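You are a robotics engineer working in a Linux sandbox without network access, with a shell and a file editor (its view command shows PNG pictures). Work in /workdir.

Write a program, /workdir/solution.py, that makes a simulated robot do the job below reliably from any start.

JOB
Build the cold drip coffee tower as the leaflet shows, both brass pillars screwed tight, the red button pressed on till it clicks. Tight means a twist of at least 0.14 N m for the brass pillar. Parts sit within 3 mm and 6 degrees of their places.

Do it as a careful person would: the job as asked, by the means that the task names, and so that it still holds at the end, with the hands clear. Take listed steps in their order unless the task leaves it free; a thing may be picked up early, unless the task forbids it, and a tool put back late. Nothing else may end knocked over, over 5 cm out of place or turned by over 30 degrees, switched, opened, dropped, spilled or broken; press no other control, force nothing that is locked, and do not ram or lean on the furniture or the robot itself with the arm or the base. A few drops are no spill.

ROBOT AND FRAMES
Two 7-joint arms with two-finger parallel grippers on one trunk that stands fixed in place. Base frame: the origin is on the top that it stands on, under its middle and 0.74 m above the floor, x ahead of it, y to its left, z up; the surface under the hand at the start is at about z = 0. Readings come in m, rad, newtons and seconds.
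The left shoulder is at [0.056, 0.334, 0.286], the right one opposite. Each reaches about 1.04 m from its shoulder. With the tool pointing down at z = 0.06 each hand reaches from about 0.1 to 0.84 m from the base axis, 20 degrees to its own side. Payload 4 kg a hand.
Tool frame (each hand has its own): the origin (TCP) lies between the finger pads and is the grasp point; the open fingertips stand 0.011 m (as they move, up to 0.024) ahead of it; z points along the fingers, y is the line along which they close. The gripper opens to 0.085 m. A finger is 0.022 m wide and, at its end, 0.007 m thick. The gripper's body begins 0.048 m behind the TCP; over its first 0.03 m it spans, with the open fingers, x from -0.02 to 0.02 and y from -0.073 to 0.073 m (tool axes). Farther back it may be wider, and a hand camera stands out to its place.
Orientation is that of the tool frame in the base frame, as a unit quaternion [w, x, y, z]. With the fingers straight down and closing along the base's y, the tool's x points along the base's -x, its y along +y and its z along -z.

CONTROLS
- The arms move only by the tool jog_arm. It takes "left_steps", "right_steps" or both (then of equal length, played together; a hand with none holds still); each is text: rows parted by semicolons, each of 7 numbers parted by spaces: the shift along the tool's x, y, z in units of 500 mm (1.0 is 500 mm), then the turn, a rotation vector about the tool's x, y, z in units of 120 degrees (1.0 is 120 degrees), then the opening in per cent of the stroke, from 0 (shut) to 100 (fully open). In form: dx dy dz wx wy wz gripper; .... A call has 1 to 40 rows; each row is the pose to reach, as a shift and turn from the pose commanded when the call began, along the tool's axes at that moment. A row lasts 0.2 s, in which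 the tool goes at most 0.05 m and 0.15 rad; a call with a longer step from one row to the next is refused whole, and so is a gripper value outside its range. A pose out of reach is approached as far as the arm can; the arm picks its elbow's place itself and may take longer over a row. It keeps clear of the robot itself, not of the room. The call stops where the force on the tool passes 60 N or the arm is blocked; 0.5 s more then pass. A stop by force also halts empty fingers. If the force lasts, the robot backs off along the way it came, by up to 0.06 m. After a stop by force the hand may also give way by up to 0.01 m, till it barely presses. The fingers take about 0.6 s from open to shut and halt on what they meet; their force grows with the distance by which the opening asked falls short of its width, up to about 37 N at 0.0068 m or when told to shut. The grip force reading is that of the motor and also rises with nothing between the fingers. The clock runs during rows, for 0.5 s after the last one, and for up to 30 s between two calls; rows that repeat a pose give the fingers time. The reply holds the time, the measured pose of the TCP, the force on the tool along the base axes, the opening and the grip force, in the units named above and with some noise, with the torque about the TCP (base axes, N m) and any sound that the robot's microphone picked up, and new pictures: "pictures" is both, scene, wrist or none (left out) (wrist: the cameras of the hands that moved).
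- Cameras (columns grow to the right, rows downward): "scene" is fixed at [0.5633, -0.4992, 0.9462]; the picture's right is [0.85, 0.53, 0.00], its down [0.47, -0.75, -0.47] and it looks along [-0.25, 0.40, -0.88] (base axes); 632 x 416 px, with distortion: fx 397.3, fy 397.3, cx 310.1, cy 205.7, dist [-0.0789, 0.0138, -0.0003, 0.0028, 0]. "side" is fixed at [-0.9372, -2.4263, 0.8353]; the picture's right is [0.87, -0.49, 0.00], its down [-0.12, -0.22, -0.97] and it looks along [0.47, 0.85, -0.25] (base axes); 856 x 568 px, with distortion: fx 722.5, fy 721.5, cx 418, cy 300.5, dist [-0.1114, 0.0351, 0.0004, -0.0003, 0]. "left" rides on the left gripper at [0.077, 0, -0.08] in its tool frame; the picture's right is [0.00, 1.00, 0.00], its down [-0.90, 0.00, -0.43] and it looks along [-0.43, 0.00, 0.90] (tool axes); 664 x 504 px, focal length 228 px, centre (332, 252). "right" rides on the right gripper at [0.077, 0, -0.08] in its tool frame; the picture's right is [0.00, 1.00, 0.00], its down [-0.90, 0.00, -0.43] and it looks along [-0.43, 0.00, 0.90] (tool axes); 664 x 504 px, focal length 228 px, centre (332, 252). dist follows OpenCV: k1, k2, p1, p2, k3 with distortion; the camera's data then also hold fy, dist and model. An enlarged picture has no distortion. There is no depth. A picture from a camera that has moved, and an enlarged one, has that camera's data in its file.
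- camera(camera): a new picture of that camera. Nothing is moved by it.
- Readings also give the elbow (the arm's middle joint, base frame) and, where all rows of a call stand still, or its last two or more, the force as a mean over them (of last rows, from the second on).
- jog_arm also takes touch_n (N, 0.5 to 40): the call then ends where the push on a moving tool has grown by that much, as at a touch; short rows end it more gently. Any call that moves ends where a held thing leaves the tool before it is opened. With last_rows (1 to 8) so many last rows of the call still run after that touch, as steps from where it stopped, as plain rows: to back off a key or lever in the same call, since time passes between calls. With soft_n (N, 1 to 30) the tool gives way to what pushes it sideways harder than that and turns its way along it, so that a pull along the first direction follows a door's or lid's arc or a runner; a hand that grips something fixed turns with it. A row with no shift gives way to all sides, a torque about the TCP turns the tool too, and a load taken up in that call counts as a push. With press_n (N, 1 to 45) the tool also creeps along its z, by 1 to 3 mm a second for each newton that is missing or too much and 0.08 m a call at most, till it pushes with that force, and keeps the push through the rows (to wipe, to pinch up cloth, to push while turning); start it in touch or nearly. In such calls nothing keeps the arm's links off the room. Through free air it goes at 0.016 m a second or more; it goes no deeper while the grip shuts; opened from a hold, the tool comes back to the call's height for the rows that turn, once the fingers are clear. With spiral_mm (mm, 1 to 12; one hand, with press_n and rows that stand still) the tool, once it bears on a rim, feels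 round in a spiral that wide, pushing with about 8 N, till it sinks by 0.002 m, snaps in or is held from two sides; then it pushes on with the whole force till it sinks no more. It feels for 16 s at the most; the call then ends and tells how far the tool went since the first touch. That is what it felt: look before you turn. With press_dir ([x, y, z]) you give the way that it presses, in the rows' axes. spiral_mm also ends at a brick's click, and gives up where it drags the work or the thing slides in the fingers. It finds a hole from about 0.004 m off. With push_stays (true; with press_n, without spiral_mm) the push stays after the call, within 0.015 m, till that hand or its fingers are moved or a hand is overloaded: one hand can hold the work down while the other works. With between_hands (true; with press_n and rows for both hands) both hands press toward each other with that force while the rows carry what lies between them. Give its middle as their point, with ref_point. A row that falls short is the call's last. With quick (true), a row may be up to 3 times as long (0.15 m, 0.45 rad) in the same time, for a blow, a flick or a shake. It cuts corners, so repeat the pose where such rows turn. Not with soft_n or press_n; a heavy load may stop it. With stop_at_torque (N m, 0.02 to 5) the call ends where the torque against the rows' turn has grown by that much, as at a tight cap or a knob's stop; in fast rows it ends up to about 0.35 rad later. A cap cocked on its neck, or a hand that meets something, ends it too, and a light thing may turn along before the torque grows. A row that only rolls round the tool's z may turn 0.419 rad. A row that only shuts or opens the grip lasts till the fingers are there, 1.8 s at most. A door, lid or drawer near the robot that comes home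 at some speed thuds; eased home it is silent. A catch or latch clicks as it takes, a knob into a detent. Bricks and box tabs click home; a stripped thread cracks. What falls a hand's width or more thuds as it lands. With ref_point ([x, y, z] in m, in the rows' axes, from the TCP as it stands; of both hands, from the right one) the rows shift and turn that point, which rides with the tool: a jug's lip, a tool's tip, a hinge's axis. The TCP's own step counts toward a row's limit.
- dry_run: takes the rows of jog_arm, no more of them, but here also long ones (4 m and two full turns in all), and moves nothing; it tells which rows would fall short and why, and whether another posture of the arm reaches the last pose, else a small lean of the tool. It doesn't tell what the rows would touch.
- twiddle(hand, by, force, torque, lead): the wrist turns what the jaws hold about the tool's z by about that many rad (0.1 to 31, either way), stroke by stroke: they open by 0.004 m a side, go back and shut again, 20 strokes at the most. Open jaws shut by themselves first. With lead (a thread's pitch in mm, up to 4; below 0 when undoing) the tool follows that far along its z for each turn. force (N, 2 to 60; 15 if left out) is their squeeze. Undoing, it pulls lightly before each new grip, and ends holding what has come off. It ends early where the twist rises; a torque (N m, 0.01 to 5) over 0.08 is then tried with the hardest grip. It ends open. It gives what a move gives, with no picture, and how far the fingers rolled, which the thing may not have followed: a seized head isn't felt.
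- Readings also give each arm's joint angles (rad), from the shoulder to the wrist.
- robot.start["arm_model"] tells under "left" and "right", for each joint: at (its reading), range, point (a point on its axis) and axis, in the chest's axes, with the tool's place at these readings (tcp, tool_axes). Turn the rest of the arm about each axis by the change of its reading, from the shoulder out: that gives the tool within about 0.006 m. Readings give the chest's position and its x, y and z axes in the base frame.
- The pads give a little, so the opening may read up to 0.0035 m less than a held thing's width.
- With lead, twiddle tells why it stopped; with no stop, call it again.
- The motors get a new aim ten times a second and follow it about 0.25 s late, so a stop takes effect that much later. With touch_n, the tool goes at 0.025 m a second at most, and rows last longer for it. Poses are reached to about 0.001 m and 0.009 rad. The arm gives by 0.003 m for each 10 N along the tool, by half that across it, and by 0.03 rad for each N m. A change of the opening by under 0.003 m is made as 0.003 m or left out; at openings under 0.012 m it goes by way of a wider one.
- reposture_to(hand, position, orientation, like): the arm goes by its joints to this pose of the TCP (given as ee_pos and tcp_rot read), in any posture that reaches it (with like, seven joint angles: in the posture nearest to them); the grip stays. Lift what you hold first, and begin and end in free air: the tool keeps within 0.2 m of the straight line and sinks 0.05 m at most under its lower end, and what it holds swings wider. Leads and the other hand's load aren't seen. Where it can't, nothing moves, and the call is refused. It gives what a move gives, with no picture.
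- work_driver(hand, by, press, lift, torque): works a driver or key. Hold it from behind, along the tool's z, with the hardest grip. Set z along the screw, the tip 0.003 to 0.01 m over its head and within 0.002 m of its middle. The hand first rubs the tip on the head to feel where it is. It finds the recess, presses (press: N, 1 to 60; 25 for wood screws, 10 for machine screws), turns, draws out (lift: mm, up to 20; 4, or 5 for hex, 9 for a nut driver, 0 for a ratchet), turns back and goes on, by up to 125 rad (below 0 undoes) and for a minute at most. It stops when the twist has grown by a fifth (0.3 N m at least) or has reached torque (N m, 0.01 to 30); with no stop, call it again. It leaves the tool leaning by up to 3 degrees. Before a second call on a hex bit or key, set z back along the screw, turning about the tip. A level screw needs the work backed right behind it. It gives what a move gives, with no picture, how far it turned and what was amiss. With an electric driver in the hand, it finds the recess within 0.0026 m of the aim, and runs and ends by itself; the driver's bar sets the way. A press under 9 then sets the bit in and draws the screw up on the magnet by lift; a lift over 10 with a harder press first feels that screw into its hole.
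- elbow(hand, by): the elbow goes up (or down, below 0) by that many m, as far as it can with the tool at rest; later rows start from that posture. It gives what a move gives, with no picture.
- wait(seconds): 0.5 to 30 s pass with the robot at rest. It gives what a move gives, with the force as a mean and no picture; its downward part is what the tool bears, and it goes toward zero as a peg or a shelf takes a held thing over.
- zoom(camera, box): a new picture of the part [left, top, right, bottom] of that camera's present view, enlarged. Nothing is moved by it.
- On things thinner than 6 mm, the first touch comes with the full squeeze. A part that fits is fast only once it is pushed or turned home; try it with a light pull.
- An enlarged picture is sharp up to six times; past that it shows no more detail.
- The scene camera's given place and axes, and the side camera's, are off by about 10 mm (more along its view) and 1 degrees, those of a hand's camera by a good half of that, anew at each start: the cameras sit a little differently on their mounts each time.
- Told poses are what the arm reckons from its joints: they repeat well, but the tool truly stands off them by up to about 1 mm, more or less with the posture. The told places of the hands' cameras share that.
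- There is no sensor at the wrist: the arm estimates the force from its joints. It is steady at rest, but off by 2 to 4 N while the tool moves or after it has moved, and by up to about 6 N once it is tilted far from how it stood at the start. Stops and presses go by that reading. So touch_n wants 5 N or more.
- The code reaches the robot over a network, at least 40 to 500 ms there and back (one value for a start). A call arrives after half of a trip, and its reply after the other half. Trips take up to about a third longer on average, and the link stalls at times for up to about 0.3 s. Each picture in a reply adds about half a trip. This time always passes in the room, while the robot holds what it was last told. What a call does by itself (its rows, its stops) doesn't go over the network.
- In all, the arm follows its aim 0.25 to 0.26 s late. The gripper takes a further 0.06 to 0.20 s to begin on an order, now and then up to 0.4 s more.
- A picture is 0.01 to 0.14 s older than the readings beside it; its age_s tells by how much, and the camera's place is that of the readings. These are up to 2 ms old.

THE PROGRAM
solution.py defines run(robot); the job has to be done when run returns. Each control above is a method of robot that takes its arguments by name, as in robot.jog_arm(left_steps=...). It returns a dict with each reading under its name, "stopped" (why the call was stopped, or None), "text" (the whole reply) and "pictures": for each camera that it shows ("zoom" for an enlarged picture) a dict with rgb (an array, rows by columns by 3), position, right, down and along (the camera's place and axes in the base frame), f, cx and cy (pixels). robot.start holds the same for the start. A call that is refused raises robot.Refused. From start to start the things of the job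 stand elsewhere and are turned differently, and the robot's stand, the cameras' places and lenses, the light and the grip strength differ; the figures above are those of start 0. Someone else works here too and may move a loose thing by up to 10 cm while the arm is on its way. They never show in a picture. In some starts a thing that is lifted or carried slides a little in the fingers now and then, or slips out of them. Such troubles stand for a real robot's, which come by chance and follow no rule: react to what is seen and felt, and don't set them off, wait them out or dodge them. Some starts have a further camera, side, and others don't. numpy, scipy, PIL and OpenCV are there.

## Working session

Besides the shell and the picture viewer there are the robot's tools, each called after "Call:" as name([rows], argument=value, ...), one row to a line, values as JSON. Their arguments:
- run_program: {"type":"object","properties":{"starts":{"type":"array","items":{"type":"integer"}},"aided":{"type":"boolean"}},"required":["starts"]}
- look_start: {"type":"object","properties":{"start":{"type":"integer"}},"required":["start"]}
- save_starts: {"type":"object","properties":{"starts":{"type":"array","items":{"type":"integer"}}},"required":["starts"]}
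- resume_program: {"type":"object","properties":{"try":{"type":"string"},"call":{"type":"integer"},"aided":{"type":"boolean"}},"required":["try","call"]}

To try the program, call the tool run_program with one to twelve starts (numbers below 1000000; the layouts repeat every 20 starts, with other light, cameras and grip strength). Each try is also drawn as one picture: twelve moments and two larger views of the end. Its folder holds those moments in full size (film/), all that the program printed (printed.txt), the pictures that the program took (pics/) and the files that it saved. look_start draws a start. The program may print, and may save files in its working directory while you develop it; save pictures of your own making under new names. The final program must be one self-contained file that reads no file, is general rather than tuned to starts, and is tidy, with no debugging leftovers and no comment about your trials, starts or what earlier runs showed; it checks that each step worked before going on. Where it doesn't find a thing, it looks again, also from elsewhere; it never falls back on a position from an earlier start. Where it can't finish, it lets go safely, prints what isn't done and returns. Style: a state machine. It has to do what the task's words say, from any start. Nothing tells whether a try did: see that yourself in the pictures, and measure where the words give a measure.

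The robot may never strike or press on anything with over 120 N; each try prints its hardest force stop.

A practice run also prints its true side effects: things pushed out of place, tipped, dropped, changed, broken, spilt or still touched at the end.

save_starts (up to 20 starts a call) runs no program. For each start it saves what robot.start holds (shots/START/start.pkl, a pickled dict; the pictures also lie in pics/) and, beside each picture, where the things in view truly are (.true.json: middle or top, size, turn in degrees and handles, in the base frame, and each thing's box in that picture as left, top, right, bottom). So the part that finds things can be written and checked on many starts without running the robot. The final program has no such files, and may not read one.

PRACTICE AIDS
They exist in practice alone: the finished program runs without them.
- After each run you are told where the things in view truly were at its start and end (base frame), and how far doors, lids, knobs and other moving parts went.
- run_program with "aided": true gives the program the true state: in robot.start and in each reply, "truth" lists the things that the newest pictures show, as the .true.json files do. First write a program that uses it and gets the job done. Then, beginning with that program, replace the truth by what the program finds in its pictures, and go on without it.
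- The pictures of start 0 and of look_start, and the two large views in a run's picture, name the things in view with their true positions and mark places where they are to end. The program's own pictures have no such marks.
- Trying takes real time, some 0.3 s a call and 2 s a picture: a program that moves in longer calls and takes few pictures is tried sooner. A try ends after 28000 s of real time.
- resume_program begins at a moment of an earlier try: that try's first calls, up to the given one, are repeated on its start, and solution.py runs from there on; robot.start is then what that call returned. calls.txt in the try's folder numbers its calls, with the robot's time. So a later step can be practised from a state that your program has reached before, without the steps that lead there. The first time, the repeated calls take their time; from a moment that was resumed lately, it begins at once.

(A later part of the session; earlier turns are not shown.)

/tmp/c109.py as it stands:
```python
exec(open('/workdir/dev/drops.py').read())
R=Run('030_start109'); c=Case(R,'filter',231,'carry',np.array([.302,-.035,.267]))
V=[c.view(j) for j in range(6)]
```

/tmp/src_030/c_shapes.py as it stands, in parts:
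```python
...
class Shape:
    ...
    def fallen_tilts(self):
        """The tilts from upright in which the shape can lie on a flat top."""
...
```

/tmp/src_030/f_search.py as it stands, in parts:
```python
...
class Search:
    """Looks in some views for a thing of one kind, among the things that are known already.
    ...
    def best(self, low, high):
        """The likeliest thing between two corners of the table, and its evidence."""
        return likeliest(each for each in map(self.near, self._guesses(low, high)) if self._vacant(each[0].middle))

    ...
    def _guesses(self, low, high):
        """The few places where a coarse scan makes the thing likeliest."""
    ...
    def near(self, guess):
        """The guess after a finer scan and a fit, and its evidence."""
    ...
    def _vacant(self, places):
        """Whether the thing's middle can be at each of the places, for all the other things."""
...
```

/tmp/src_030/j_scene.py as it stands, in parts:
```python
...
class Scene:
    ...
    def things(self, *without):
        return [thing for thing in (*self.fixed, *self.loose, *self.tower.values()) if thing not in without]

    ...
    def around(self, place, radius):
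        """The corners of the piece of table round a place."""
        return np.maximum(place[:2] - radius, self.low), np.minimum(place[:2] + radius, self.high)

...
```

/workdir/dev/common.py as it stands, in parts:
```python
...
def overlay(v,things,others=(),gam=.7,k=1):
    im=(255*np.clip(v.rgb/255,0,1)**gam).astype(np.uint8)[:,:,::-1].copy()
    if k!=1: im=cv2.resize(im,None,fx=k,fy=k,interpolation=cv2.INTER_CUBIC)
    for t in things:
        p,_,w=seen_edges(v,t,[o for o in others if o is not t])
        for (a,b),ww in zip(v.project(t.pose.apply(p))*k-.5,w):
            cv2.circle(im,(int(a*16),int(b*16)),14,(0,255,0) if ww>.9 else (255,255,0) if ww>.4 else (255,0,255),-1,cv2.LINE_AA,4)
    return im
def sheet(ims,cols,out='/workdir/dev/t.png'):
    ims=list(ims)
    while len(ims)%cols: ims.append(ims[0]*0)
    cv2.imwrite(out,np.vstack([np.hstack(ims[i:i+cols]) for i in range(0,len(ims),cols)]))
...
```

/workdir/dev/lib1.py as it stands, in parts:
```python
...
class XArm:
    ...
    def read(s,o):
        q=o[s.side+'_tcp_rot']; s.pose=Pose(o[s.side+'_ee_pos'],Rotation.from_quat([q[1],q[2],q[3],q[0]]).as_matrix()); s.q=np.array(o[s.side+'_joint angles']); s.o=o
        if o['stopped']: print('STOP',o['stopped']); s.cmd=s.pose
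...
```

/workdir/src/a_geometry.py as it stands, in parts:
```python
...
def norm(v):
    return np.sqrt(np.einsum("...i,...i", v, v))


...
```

View /workdir/dev/t.png

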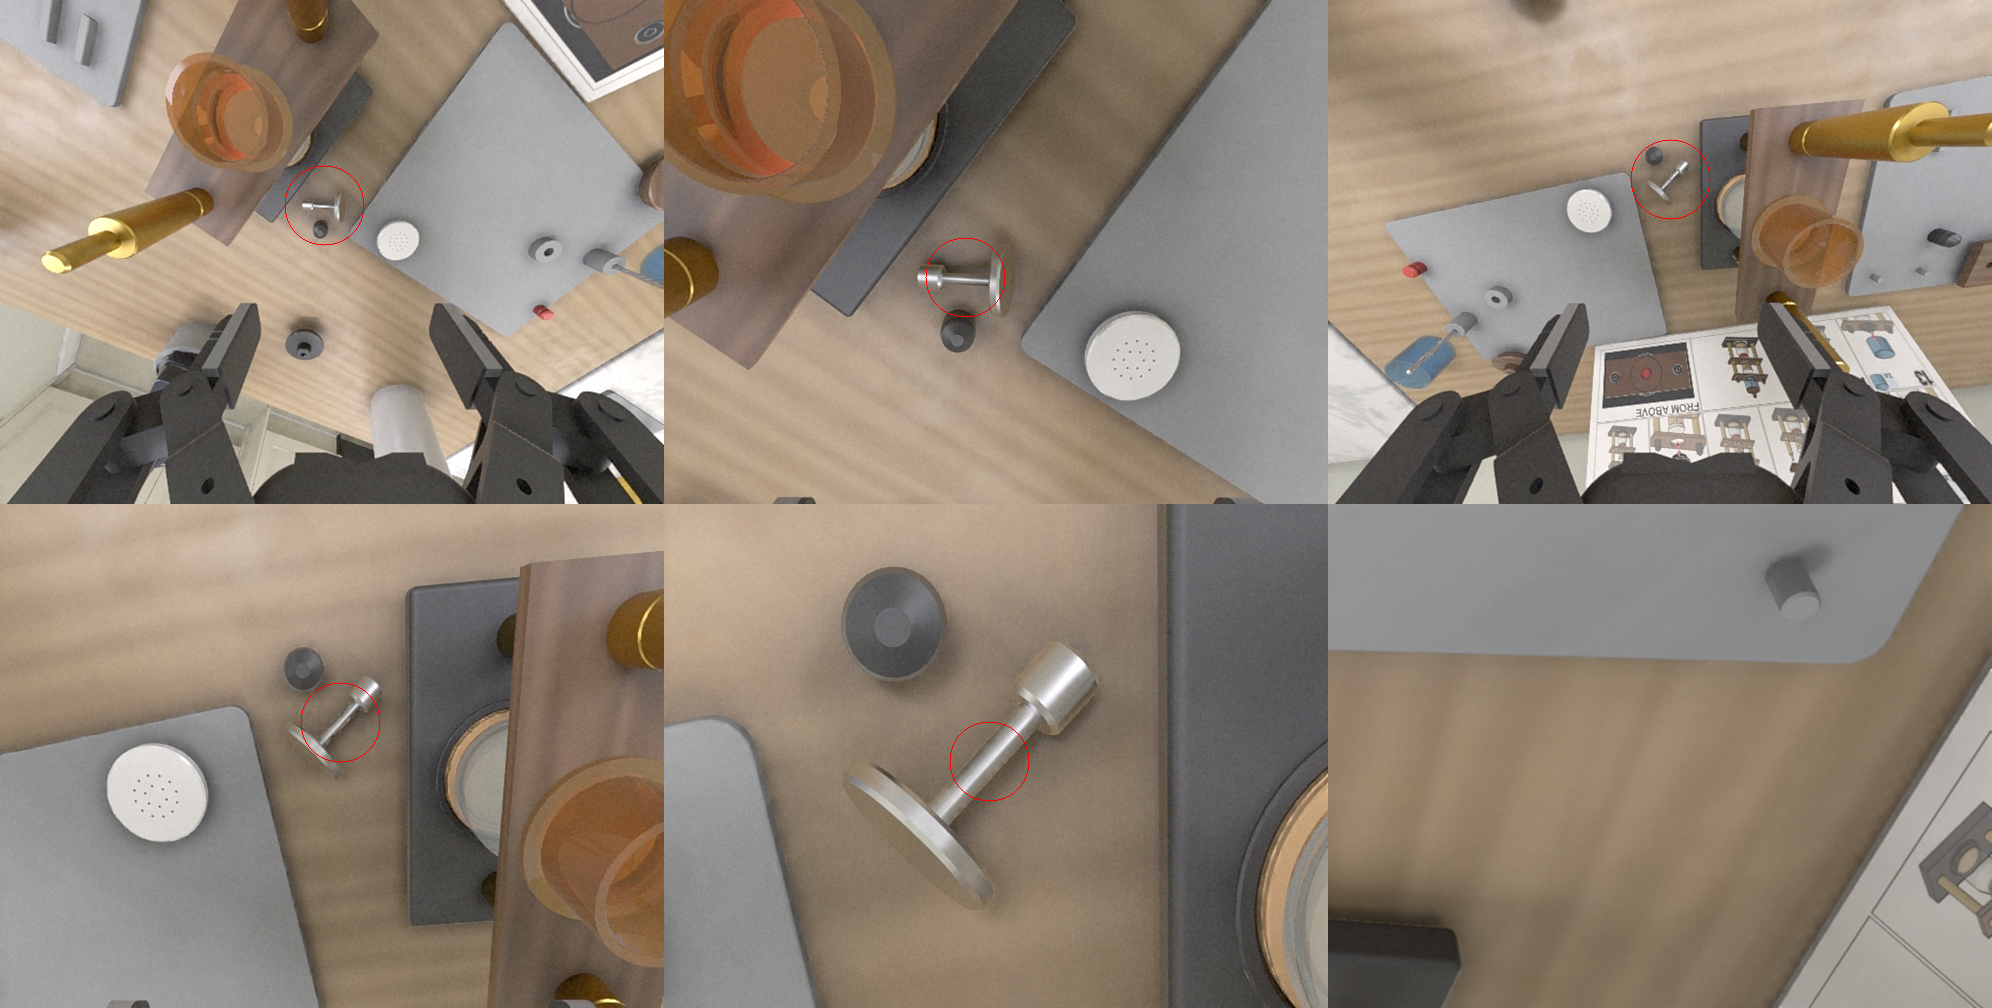

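```bash
cd /workdir && cat > /tmp/a.py <<'E'
exec(open('/tmp/c109.py').read())
sc=c.scene; others=sc.things()
print(sc.low,sc.high,[ (t.kind,(t.middle*1000).round()) for t in others if norm((t.middle-[.286,-.028,0])[:2])<.12])
S=Search('filter',V[:4],others,True)
print(np.degrees(S.shape.fallen_tilts()), S.step)
G=S._guesses(*sc.around(np.array([.302,-.035,0]),.2))
for g in G:
    t,e=S.near(g); print(g.middle,g.pose.axis,'->',t.middle,t.pose.axis,e,S._vacant(t.middle))
t,e=S.best(*sc.around(np.array([.302,-.035,0]),.2))
S2=Search('filter',[V[4]]+V[:4],others,True); t2,e2=S2.near(t); print(t2.middle,t2.pose.axis,e2)
ims=[overlay(v,[t2],others) for v in (V[1],V[3],V[4])]
ims+=[cv2.cvtColor(S2.maps[v][:,:,1],cv2.COLOR_GRAY2BGR) for v in (V[1],V[3],V[4])]
sheet(ims,3)
E
python3 /tmp/a.py; sed -n 1,223p src/c_shapes.py
```

```text
[-0.06 -0.54] [0.73 0.64] [('spreader', array([ 301., -119.,   15.])), ('finial', array([261., -40.,  12.])), ('base', array([324.,  44.,  60.])), ('coaster', array([323.,  45.,  22.])), ('carafe', array([323.,  44.,  52.])), ('collar', array([324.,  44.,  80.])), ('deck', array([324.,  44., 104.])), ('pillar', array([382.,  37., 151.])), ('pillar', array([267.,  50., 151.])), ('chamber', array([323.,  44., 120.]))]
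[180.    105.751] 0.0032
[0.435 0.162 0.022] [ 0. -0. -1.] -> [0.434 0.162 0.021] [-0.008 -0.039 -0.999] 0.13666722439410922 True
[ 0.284 -0.027  0.011] [-0.566  0.779 -0.271] -> [ 0.285 -0.027  0.013] [-0.543  0.792 -0.279] 0.24508449716289812 True
[ 0.284 -0.094  0.019] [ 0.    -0.962 -0.271] -> [ 0.29  -0.104  0.017] [ 0.964 -0.004 -0.265] 0.24953146597148154 False
[ 0.297 -0.091  0.03 ] [ 0. -0. -1.] -> [ 0.294 -0.102  0.016] [ 0.966 -0.002 -0.257] 0.21836922246611848 False
[ 0.285 -0.027  0.013] [-0.539  0.794 -0.28 ] 0.26941886253637926


# -------------------------------------------------------------------- shapes

FULL_OPENING = 0.0853


def finger_reach(opening):
    """How far the finger tips stand ahead of the TCP."""
    return 0.0105 + np.sqrt(0.0575 ** 2 - (0.037 - (FULL_OPENING - opening) / 2) ** 2) - 0.044


def gripper_blocks(opening):
    """Convex blocks (as corners in the tool frame) that cover the gripper as its camera sees it."""
    y, z = opening / 2 / MM, finger_reach(opening) / MM
    slabs = [(11.6, [(y - 0.3, z), (y + 7.2, z), (y + 7.2, z - 38), (y - 0.3, z - 38)]),
             (8.5, [(y + 6, z - 5), (y + 14.5, z - 7), (y + 14.5, z - 40), (y + 6, z - 40)]),
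             (14.5, [(y + 0.5, z - 36), (y + 15, z - 33), (y + 34, z - 48), (y + 0.5, z - 48)]),
             (20.5, [(y + 0.5, z - 47), (y + 36, z - 47), (y + 36, z - 62), (40, -90), (5, -90)])]
    blocks = [[(x, side * b, c) for x in (-half, half) for b, c in corners]
              for half, corners in slabs for side in (1, -1)]
    blocks.append([(x, b, c) for x, c in ((-12, -47), (12, -47), (38, -72), (-38, -72)) for b in (-32, 32)])
    return [np.array(block) * MM for block in blocks]


def hand_boxes(opening):
    """Boxes (middles and half sizes in the tool frame) that hold all of the hand.

    The first four are a finger. The last two hold its round body and the wrist.
    """
    y, z = opening / 2 / MM, finger_reach(opening) / MM
    finger = [(-11.5, 11.5, y, y + 7.2, z - 38, z), (-8.5, 8.5, y, y + 14.5, z - 40, z - 5),
              (-15, 15, y, y + 34, z - 48, z - 31), (-21, 21, y, y + 36, z - 62, z - 47)]
    mirrored = [(a, b, -d, -c, e, f) for a, b, c, d, e, f in finger]
    body = [(-21, 21, -65 - y / 4, 65 + y / 4, -100, -48), (36, 99, -15, 15, -127, -84), (35, 82, -45, 45, -175, -140),
            (-55, -29, -22, 22, -123, -81), (-42, 42, -42, 42, -150, -68), (-47, 47, -47, 47, -350, -140)]
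    bounds = np.reshape(finger + mirrored + body, (-1, 3, 2)) * MM
    return bounds.mean(axis=2), np.diff(bounds, axis=2)[:, :, 0] / 2


def box_corners(middles, halves):
    return middles[:, None] + halves[:, None] * (2 * np.array(list(np.ndindex(2, 2, 2))) - 1)


def hand_corners(pose, opening):
    return pose.apply(box_corners(*hand_boxes(opening)).reshape(-1, 3))


def finger_tips(pose, opening):
    """The height of the lowest corner of the finger tips."""
    return hand_corners(pose, opening).reshape(-1, 8, 3)[[0, 4], :, 2].min()


def swept(flat, angles):
    """Points or directions given as (radial, axial), swung round the z axis by the angles."""
    flat, angles = np.broadcast_arrays(np.asarray(flat, float), np.asarray(angles, float)[..., None])
    angles = angles[..., 0]
    return np.stack([flat[..., 0] * np.cos(angles), flat[..., 0] * np.sin(angles), flat[..., 1]], axis=-1)


def spread(length, spacing, least=1):
    """Evenly spaced shares (0 to 1) of a length."""
    count = max(least, int(round(length / spacing)))
    return (np.arange(count) + 0.5) / count


def some(rows, count):
    """At most so many of the rows, taken evenly."""
    return rows[np.linspace(0, len(rows) - 1, min(count, len(rows))).astype(int)]


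class Lathe:
    """A turned surface: its outline is a run of radius, height (mm) with the material on its left."""

    def __init__(self, *outline, at=0):
        self.outline = np.reshape(outline, (-1, 2)) * MM
        self.at = EX * at * MM
        self.starts, self.runs = self.outline[:-1], np.diff(self.outline, axis=0)
        self.normals = unit(self.runs[:, ::-1] * [1, -1])

    def creases(self):
        """Along the sharp edges: point, tangent and the normals of the two faces that meet there."""
        for corner, before, after in zip(self.starts[1:], self.normals, self.normals[1:]):
            if before @ after < 0.95:
                angles = 2 * np.pi * spread(corner[0] + 0.012, 0.001)
                yield np.stack([swept(corner, angles) + self.at, swept((1, 0), angles + np.pi / 2),
                                swept(before, angles), swept(after, angles)], axis=1)

    def limbs(self, eye):
        """The same along the lines where the round faces turn away from the eye."""
        x, y, z = eye - self.at
        for start, run, normal in zip(self.starts, self.runs, self.normals):
            if normal[0] < 0.3 or norm(run) < 0.003:
                continue
            cosine = (start[0] - normal[1] * (z - start[1]) / normal[0]) / max(np.hypot(x, y), 1e-6)
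            if abs(cosine) < 0.97:
                angles = np.arctan2(y, x) + np.arccos(cosine) * np.array([[1], [-1]])
                points = swept(start + spread(min(norm(run), 0.048), 0.003)[:, None] * run, angles) + self.at
                rows = np.broadcast_arrays(points, swept(unit(run), angles), *[swept(normal, angles)] * 2)
                yield np.stack(rows, axis=2).reshape(-1, 4, 3)

    def faces(self):
        """Points all over the surface, with their normals."""
        for start, run, normal in zip(self.starts, self.runs, self.normals):
            for share in spread(norm(run), 0.005, least=int(norm(run) > 0.002)):
                place = start + share * run
                angles = 2 * np.pi * spread(2 * np.pi * place[0], 0.005, least=6)
                yield np.stack([swept(place, angles) + self.at, swept(normal, angles)], axis=1)

    def blocks(self, points, eye):
        """Whether the surface lies between each of the points and the eye."""
        p, d = (points - self.at).T[:, :, None], (eye - points).T[:, :, None]
        (r, z), (dr, dz) = self.starts.T, self.runs.T
        u, v = r * dz + (p[2] - z) * dr, d[2] * dr
        a = (d[0] ** 2 + d[1] ** 2) * dz ** 2 - v ** 2 + 1e-30
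        b = (p[0] * d[0] + p[1] * d[1]) * dz ** 2 - u * v
        gap = (u * d[0] - v * p[0]) ** 2 + (u * d[1] - v * p[1]) ** 2 - (dz * (p[0] * d[1] - p[1] * d[0])) ** 2
        hit = np.zeros(gap.shape, bool)
        for sign in (1, -1):
            t = (sign * dz * np.sqrt(np.abs(gap)) - b) / a
            x, y, height = p + np.clip(t, 0, 1) * d
            beside = np.hypot(np.hypot(x, y) - r - dr / 2, height - z - dz / 2)
            hit |= (gap >= 0) & (t > 0) & (t < 1) & (beside <= np.hypot(dr, dz) / 2)
        return hit.any(axis=1)


class Slab:
    """A board, given in mm, with round holes (place along it, radius)."""

    def __init__(self, length, width, thickness, holes=()):
        self.half = np.array([length, width, thickness]) * MM / 2
        self.middle = UP * self.half[2]
        self.holes = np.reshape(holes, (-1, 2)) * MM
        self.spacing = self.half.max() / 13

    def creases(self):
        for along, a, b in ((EX, EY, UP), (EY, UP, EX), (UP, EX, EY)):
            shares = 2 * spread(2 * along @ self.half, self.spacing) - 1
            for first, second in ((a, b), (b, -a), (-a, -b), (-b, a)):
                points = self.middle + (first + second + shares[:, None] * along) * self.half
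                yield np.stack(np.broadcast_arrays(points, along, first, second), axis=1)
        top = 2 * self.half[2] / MM
        for at, r in self.holes / MM:
            yield from Lathe(r + 1, top, r, top, r, 0, r + 1, 0, at=at).creases()

    def limbs(self, eye):
        return ()

    def faces(self):
        for normal, a, b in ((EX, EY, UP), (EY, UP, EX), (UP, EX, EY)):
            s, t = (2 * spread(2 * axis @ self.half, 1.2 * self.spacing) - 1 for axis in (a, b))
            grid = (s[:, None, None] * a + t[:, None] * b).reshape(-1, 3)
            for side in (normal, -normal):
                points = self.middle + (grid + side) * self.half
                yield np.stack(np.broadcast_arrays(points[~self._in_hole(points).any(axis=1)], side), axis=1)

    def blocks(self, points, eye):
        d = eye - points + 1e-12
        ends = (self.middle + self.half * [[[1]], [[-1]]] - points) / d
        enter, leave = np.maximum(ends.min(axis=0).max(axis=1), 0), np.minimum(ends.max(axis=0).min(axis=1), 1)
        through = self._in_hole(points + enter[:, None] * d) & self._in_hole(points + leave[:, None] * d)
        return (enter < leave) & ~through.any(axis=1)

    def _in_hole(self, points):
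        return np.hypot(points[:, :1] - self.holes[:, 0], points[:, 1:2]) < self.holes[:, 1]


class Shape:
    """The form of a thing in its own frame: z up from the middle of its underside."""

    def __init__(self, *bodies, clear=False):
        self.bodies, self.clear = bodies, clear
        self.creases = np.concatenate([rows for body in bodies for rows in body.creases()])
        self.faces = np.concatenate([rows for body in bodies for rows in body.faces()])
        self.clouds = [np.concatenate([rows[:, 0] for rows in (*body.creases(), *body.faces())]) for body in bodies]
        self.points = np.concatenate(self.clouds)
        self.height = self.points[:, 2].max()
        self.radius = norm(self.points[:, :2]).max()
        self.middle = UP * self.height / 2
        self.size = norm(self.points - self.middle).max()
        self.round = isinstance(bodies[0], Lathe)

    def blocks(self, points, eye):
        return np.any([body.blocks(points, eye) for body in self.bodies], axis=0)

    def outside(self, points):
        """How far the points lie beside the shape's outline, seen along its axis."""
        if self.round:
            return norm(points[..., :2]) - self.radius
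        return np.max(np.abs(points[..., :2]) - self.bodies[0].half[:2], axis=-1)

    def edges(self, eye):
        """The edges that the eye sees: points, tangents, outward directions and how surely each shows."""
        rows = np.concatenate([self.creases] + [rows for body in self.bodies for rows in body.limbs(eye)])
        points, tangents, first, second = rows.transpose(1, 0, 2)
        outward = unit(first + second)
        facing = np.sum(rows[:, 2:] * unit(eye - points)[:, None], axis=2)
        bend = np.sum(first * second, axis=1)
        weights = np.where(facing.min(axis=1) < 1e-3, 1.0, np.where(bend < 0.3, 0.5, 0.25))
        hidden = self.blocks(points + 0.15 * MM * outward, eye)
        shine_through = self.clear and abs(unit(eye - self.middle)[2]) > 0.55
        weights = np.where(hidden, 0.25 * (shine_through & (bend < 0.3)), weights)
        return [a[weights > 0] for a in (points, tangents, outward, weights)]

    def skin(self, eye):
        """Points on the faces that the eye sees."""
        points, normals = self.faces.transpose(1, 0, 2)
        points = some((points + 0.15 * MM * normals)[np.sum(normals * unit(eye - points), axis=1) > 0.3], 60)
        return points[~self.blocks(points, eye)]

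    def fallen_tilts(self):
        """The tilts from upright in which the shape can lie on a flat top."""
        if not self.round:
            return []
        outline = self.bodies[0].outline
        corners = np.vstack([outline, outline * [-1, 1]]) - [0, self.faces[:, 0, 2].mean()]
        corners = corners[ConvexHull(corners).vertices]
        tilts = []
        for a, b in zip(corners, np.roll(corners, -1, axis=0)):
            along = unit(b - a)
            if along[1] > -1e-6 and along[0] < 0.999 and norm(b - a) > 0.007 and a @ along < 0.002 > -b @ along:
                tilts.append(abs(np.arctan2(along[1], along[0])))
        return tilts
```

View /workdir/dev/t.png

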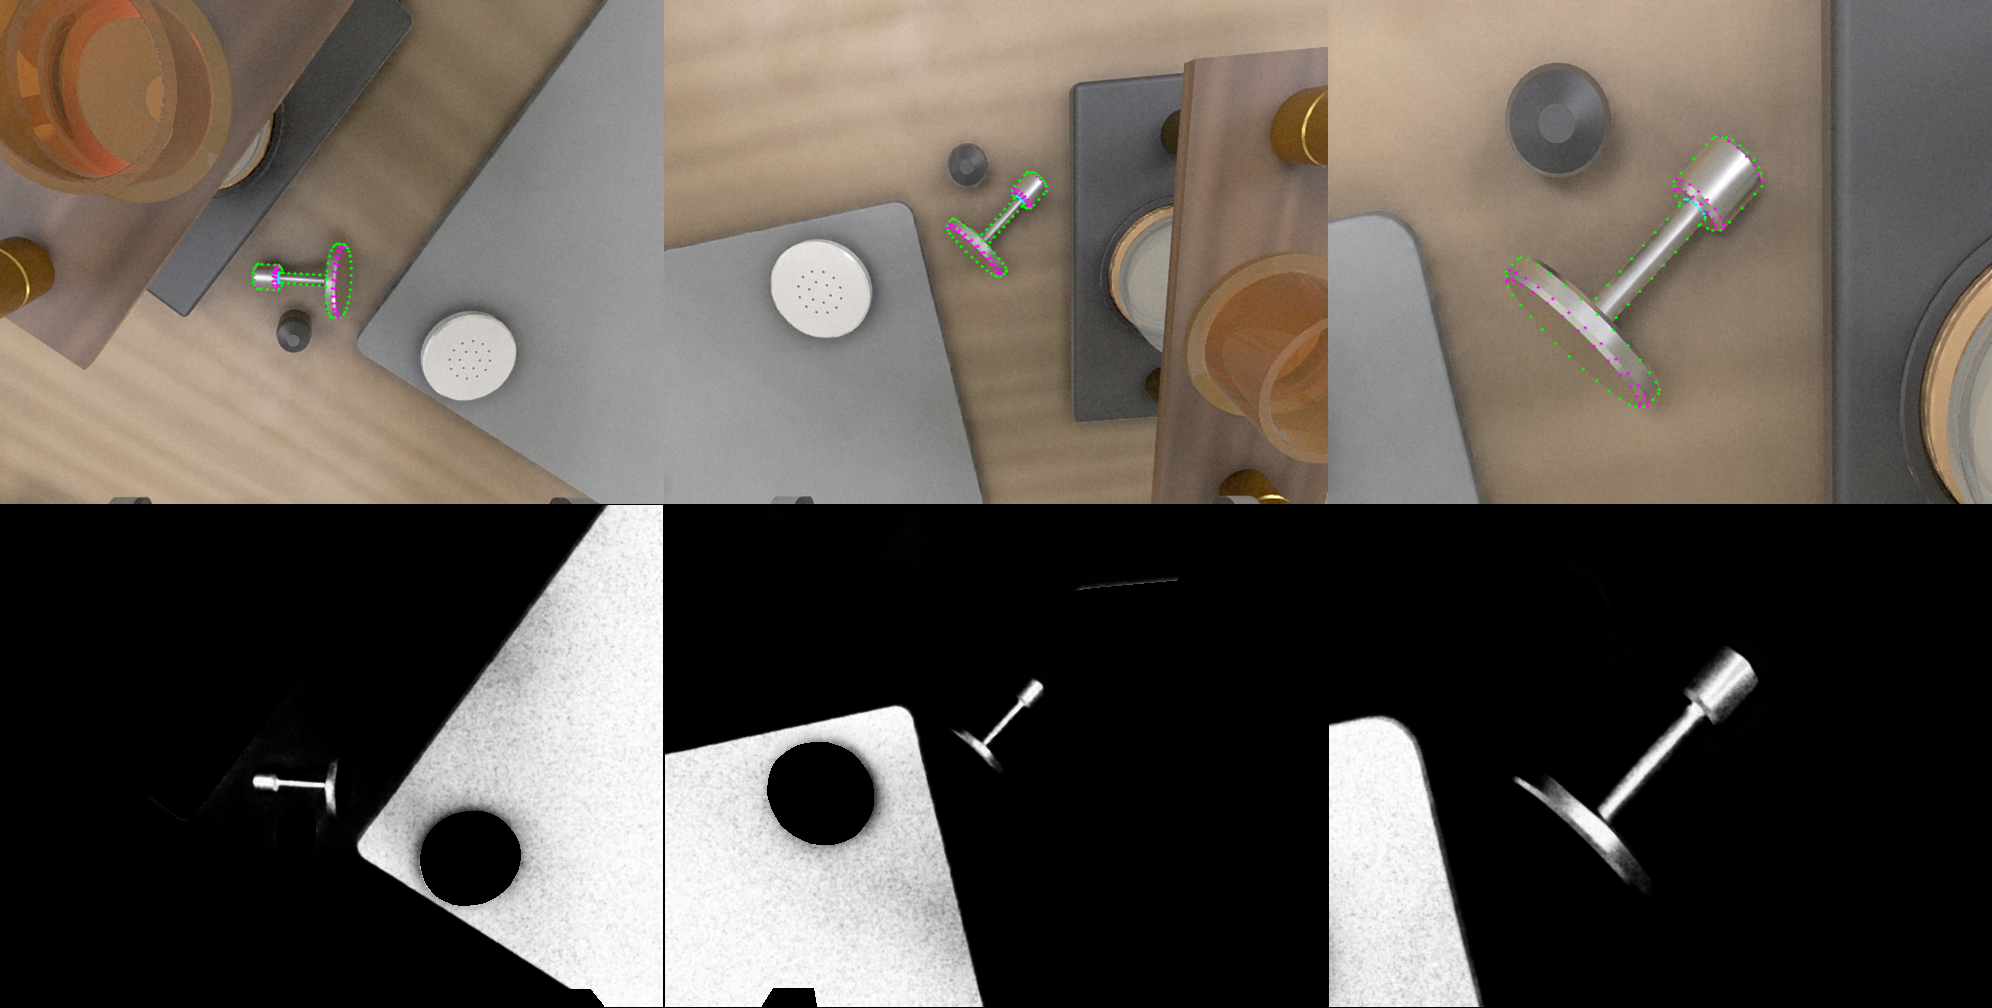

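```bash
cd /workdir && cat src/d_vision.py; ls runs | tr '\n' ' '
```

```text
# -------------------------------------------------------------------- vision

FAR = 9.0
HAND_CAMERA = Pose((0.077, 0, -0.08), Rotation.from_matrix(
    np.array([[0, 1, 0], [-0.9026, 0, -0.4305], [-0.4305, 0, 0.9026]]).T).as_matrix())

# Edges of one half of the open gripper, in mm along the tool's axes: start, end, dark side, samples.
GRIPPER_EDGES = (
    ((-10.63, 42.65, 1.7), (-10.63, 42.65, -24.4), (0, 1, 0), 14),
    ((-10.63, 42.85, -26.38), (-10.63, 44.45, -26.38), (0, 0, 1), 2),
    ((11.43, 43.97, 4.7), (11.43, 43.97, -24.8), (0, -1, 0), 12),
    ((11.43, 49.13, -5.3), (11.43, 49.13, -24.8), (0, 1, 0), 10),
    ((10.29, 43.65, 8.7), (10.29, 44.65, 8.7), (0, 0, -1), 3),
    ((10.65, 8.86, -48.54), (10.65, 14.33, -48.54), (0, 0, -1), 6),
    ((10.65, 6.68, -48.86), (10.65, 1.18, -50.34), (0, 0, -1), 5),
    ((10.65, 15.33, -48.94), (10.65, 15.33, -50.54), (0, -1, 0), 3),
)


def sample(image, uv, interpolation=cv2.INTER_LINEAR):
    """The image's values at the pixel places uv (rows by columns by 2)."""
    return cv2.remap(image, (uv - 0.5).astype(np.float32), None, interpolation, borderMode=cv2.BORDER_REPLICATE)


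class View:
    """A picture of a hand's camera, with the camera's true place and the hand that is in its way."""

    def __init__(self, picture, mount=None, opening=FULL_OPENING, gain=1.0, robot_blocks=()):
        axes = np.array([picture["right"], picture["down"], picture["along"]], float).T
        self.told = Pose(picture["position"], Rotation.from_matrix(axes).as_matrix())
        self.tool = self.told * HAND_CAMERA.inverse()
        self.camera = self.told * (mount or Pose())
        self.f = float(picture["f"])
        self.centre = np.array([picture["cx"], picture["cy"]], float)
        self.rgb = np.asarray(picture["rgb"])
        self.size = np.array(self.rgb.shape[1::-1])
        self.free = self.depth_before([*map(self.tool.apply, gripper_blocks(opening)), *robot_blocks])
        red, green, blue = cv2.split(np.log(self.rgb * np.float32(gain) + np.float32(25)))
        tones = cv2.merge([(red + green + blue) / 3, 0.9 * (red - green), 0.6 * (green - blue)])
        self.tones = cv2.GaussianBlur(tones, (0, 0), 0.8)
        slope = norm(self.tones[::4, 2::4] - self.tones[::4, :-2:4]) / 2
        self.grain = float(np.percentile(slope, 40)) + 0.001
        self._tensors = {}

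    def project(self, points):
        local = self.camera.local(points)
        return self.centre + self.f * local[..., :2] / np.maximum(local[..., 2:], 1e-3)

    def ray(self, uv):
        flat = (np.asarray(uv, float) - self.centre) / self.f
        return np.concatenate([flat, np.ones(flat.shape[:-1] + (1,))], axis=-1) @ self.camera.R.T

    def pixel_size(self, point):
        return max(self.camera.local(point)[2], 0.03) / self.f

    def shows(self, uv, border=3):
        return np.all((uv > border) & (uv < self.size - border), axis=-1)

    def hides(self, points):
        """Which of the points lie behind the robot."""
        uv = np.clip(self.project(points), 0, self.size - 1).astype(int)
        return self.camera.local(points)[..., 2] > self.free[uv[..., 1], uv[..., 0]]

    def depth_before(self, blocks):
        """For each pixel, how far the camera sees before one of the convex blocks is in the way."""
        depth = np.full(self.rgb.shape[:2], FAR, np.float32)
        nearest = [float(self.camera.local(corners)[:, 2].min()) for corners in blocks]
        for i in np.argsort(nearest)[::-1]:
            corners = blocks[i][self.camera.local(blocks[i])[:, 2] > 0.01]
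            if len(corners) > 2:
                hull = cv2.convexHull(np.clip(self.project(corners), -20000, 20000).astype(np.int32))
                cv2.fillConvexPoly(depth, hull, nearest[i])
        return depth

    def masked(self, thing):
        """The same view, with all left out that lies behind the thing."""
        view = copy.copy(self)
        view.free = np.minimum(self.free, self.depth_before([thing.pose.apply(thing.shape.points)]))
        return view

    def shifted(self, shift):
        view = copy.copy(self)
        view.camera = self.camera.moved(shift)
        return view

    def edge_tensor(self, blur):
        """Per pixel the strength and doubled direction of the edge there, as two bytes."""
        blur = 1.4 ** round(np.log(blur) / np.log(1.4))
        if blur not in self._tensors:
            self._tensors[blur] = edge_tensor(cv2.GaussianBlur(self.tones, (0, 0), blur),
                                              (2.5 * self.grain / blur + 0.012) / np.hypot(blur, 1))
        return self._tensors[blur]


def edge_tensor(tones, floor):
    gx = cv2.Sobel(tones, cv2.CV_32F, 1, 0, scale=1 / 8)
    gy = cv2.Sobel(tones, cv2.CV_32F, 0, 1, scale=1 / 8)
    total = np.ones((1, 3), np.float32)
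    xx, yy, xy = (cv2.transform(a * b, total) for a, b in ((gx, gx), (gy, gy), (gx, gy)))
    power = xx + yy + 1e-12
    strength = np.sqrt(power)
    gain = strength / (strength + np.float32(floor)) / power
    return np.uint8(128.5 + 127 * cv2.merge([(xx - yy) * gain, 2 * xy * gain]))


def likeness(tones, colour):
    """How near (0 to 1) the tones come to a colour."""
    shade, sheen, stray = np.float32(colour)
    offset, run = (tones - shade) / stray, (sheen - shade) / stray
    offset -= np.clip(offset @ run / (run @ run), 0, 1)[..., None] * run
    return np.exp(-0.5 * np.sum(offset ** 2, axis=-1))


def edge_response(tensor, uv, normals):
    """How plainly (-1 to 1) edges with these normals show at the places uv."""
    x, y = normals.T
    first, second = cv2.split((sample(tensor, uv) - np.float32(128)) / 127)
    return first * (x * x - y * y) + second * (2 * x * y)


def image_normals(view, points, tangents):
    uv = view.project(points)
    along = unit(view.project(points + 1e-4 * tangents) - uv)
    return uv, np.stack([-along[:, 1], along[:, 0]], axis=1)


def find_edges(view, uv, normals, reach, brightening=False):
    """For each place, how far along its normal the likeliest edge lies (pixels), and how plain it is."""
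    step = 0.5 if reach < 8 else 1.0
    offsets = np.arange(-np.ceil(reach) - 3, np.ceil(reach) + 3.01, step)
    across = normals[:, None, ::-1] * [-1, 1]
    line = uv[:, None] + offsets[:, None] * normals[:, None]
    profile = sum(sample(view.tones, line + k * across, cv2.INTER_CUBIC) for k in (-1.5, 0, 1.5)) / 3
    span = int(round(1 / step))
    slope = (profile[:, 2 * span:] - profile[:, :-2 * span]) / 2
    slope = np.maximum(slope[:, :, 0], 0) if brightening else norm(slope)
    offsets = offsets[span:-span][1:-1]
    before, here, after = slope[:, :-2], slope[:, 1:-1], slope[:, 2:]
    plain = here ** 2 / (here ** 2 + (2.5 * view.grain) ** 2)
    merit = ((here >= before) & (here > after)) * plain * here ** 0.35 * np.exp(-(offsets / reach) ** 2)
    best = np.argmax(merit, axis=1)[:, None]
    a, b, c, plain, merit = (np.take_along_axis(v, best, 1)[:, 0] for v in (before, here, after, plain, merit))
    found = offsets[best[:, 0]] + step * np.clip(0.5 * (a - c) / np.minimum(a - 2 * b + c, -1e-9), -1, 1)
    return found, plain * (merit > 0) * (np.abs(found) < 1.5 * reach)


def edge_jacobian(view, points, normals, pivot):
    """How the points move along their image normals with a shift, and a turn about the pivot."""
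    local = view.camera.local(points)
    inward = -np.sum(normals * local[:, :2], axis=1) / local[:, 2]
    pull = (np.column_stack([normals, inward]) * view.f / local[:, 2:]) @ view.camera.R.T
    return np.hstack([pull, np.cross(points - pivot, pull)])


def calibrate(views):
    """The camera's offset from its told place, from pictures that show the hand's own open fingers."""
    rows = [(np.array(a) + t * np.subtract(b, a), np.subtract(b, a), dark)
            for a, b, dark, count in GRIPPER_EDGES for t in np.linspace(0, 1, count)]
    half = np.array(rows, float) * MM
    points, tangents, dark = np.concatenate([half, half * [1, -1, 1]]).transpose(1, 0, 2)

    def outline(view, mount):
        view.camera = view.told * mount
        placed = view.tool.apply(points)
        uv, normals = image_normals(view, placed, unit(tangents) @ view.tool.R.T)
        darker = view.project(view.tool.apply(points + 0.1 * dark)) - uv
        return placed, uv, -normals * np.sign(np.sum(darker * normals, axis=1))[:, None]

    steps = np.arange(-21, 21.1, 1.2) * MM
    shifts = np.stack(np.meshgrid(steps, steps, steps), axis=-1).reshape(-1, 3)
    score = 0
    for view in views:
        placed, _, normals = outline(view, Pose())
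        light = cv2.GaussianBlur(view.tones[:, :, 0].copy(), (0, 0), 0.011 * view.f)
        slope = cv2.merge([cv2.Sobel(light, cv2.CV_32F, 1, 0), cv2.Sobel(light, cv2.CV_32F, 0, 1)])
        places = (view.project(placed - (part @ view.told.R.T)[:, None]) for part in np.split(shifts, len(steps)))
        score += view.f * np.concatenate([np.sum(np.sum(sample(slope, uv) * normals, axis=2) * view.shows(uv, 0), axis=1)
                                          for uv in places])
    mount = Pose(shifts[np.argmax(score)])
    for reach in (5, 4, 3, 2, 1.5, 1.2, 1, 1, 1):
        stiffness = np.diag([0, 0, 0] + [(reach / np.radians(1.5)) ** 2] * 3)
        A, b, fitting = stiffness + np.eye(6), stiffness @ np.append(np.zeros(3), -turn_vector(mount.R)), []
        for view in views:
            placed, uv, normals = outline(view, mount)
            pixels = reach * view.f / 228
            found, plain = find_edges(view, uv, normals, pixels, brightening=True)
            weight = plain * view.shows(uv) / (1 + (found / (0.3 * pixels)) ** 2) / 0.3 ** 2
            J = -edge_jacobian(view, placed, normals, view.camera.p) @ np.kron(np.eye(2), view.told.R)
            A, b = A + J.T @ (J * weight[:, None]), b + J.T @ (weight * found)
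            fitting.append(np.mean((np.abs(found) < 0.004 * view.f) & (plain > 0.3)))
        change = np.linalg.solve(A, b)
        mount = Pose(mount.p + change[:3], turn(change[3:]) @ mount.R)
    return mount, float(np.mean(fitting))


def white_balance(view):
    """The gains of red, green and blue that give the table's wood its known colour."""
    table = ground_grid((0.05, -0.5), (0.62, 0.5), 0.01).reshape(-1, 3)
    table = table[view.shows(view.project(table)) & ~view.hides(table)]
    rgb = sample(view.rgb, view.project(table)[None])[0] + 1.0
    warmth = np.log(rgb[:, 0] / rgb[:, 2])
    return np.array([140, 105, 75]) / np.median(rgb[warmth > np.mean(np.percentile(warmth, [15, 90]))], axis=0)
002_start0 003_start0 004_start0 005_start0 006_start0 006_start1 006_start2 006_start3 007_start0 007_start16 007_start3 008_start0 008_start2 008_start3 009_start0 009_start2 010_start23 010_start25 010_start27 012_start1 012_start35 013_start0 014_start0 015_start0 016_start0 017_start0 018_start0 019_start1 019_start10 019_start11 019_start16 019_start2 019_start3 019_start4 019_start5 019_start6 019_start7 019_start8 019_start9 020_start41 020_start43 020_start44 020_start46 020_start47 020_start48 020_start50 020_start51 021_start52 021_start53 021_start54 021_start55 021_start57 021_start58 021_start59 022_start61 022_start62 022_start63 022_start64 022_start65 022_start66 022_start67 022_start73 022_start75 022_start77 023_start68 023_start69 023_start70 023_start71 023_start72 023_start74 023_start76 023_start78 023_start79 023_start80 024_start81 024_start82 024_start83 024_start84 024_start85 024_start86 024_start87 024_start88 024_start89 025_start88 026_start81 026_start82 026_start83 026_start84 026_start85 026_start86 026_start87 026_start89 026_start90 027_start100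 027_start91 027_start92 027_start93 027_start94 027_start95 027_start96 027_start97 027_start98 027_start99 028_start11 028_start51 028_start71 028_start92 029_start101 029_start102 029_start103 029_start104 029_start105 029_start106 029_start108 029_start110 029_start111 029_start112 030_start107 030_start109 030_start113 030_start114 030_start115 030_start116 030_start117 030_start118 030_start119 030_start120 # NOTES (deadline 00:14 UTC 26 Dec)
```

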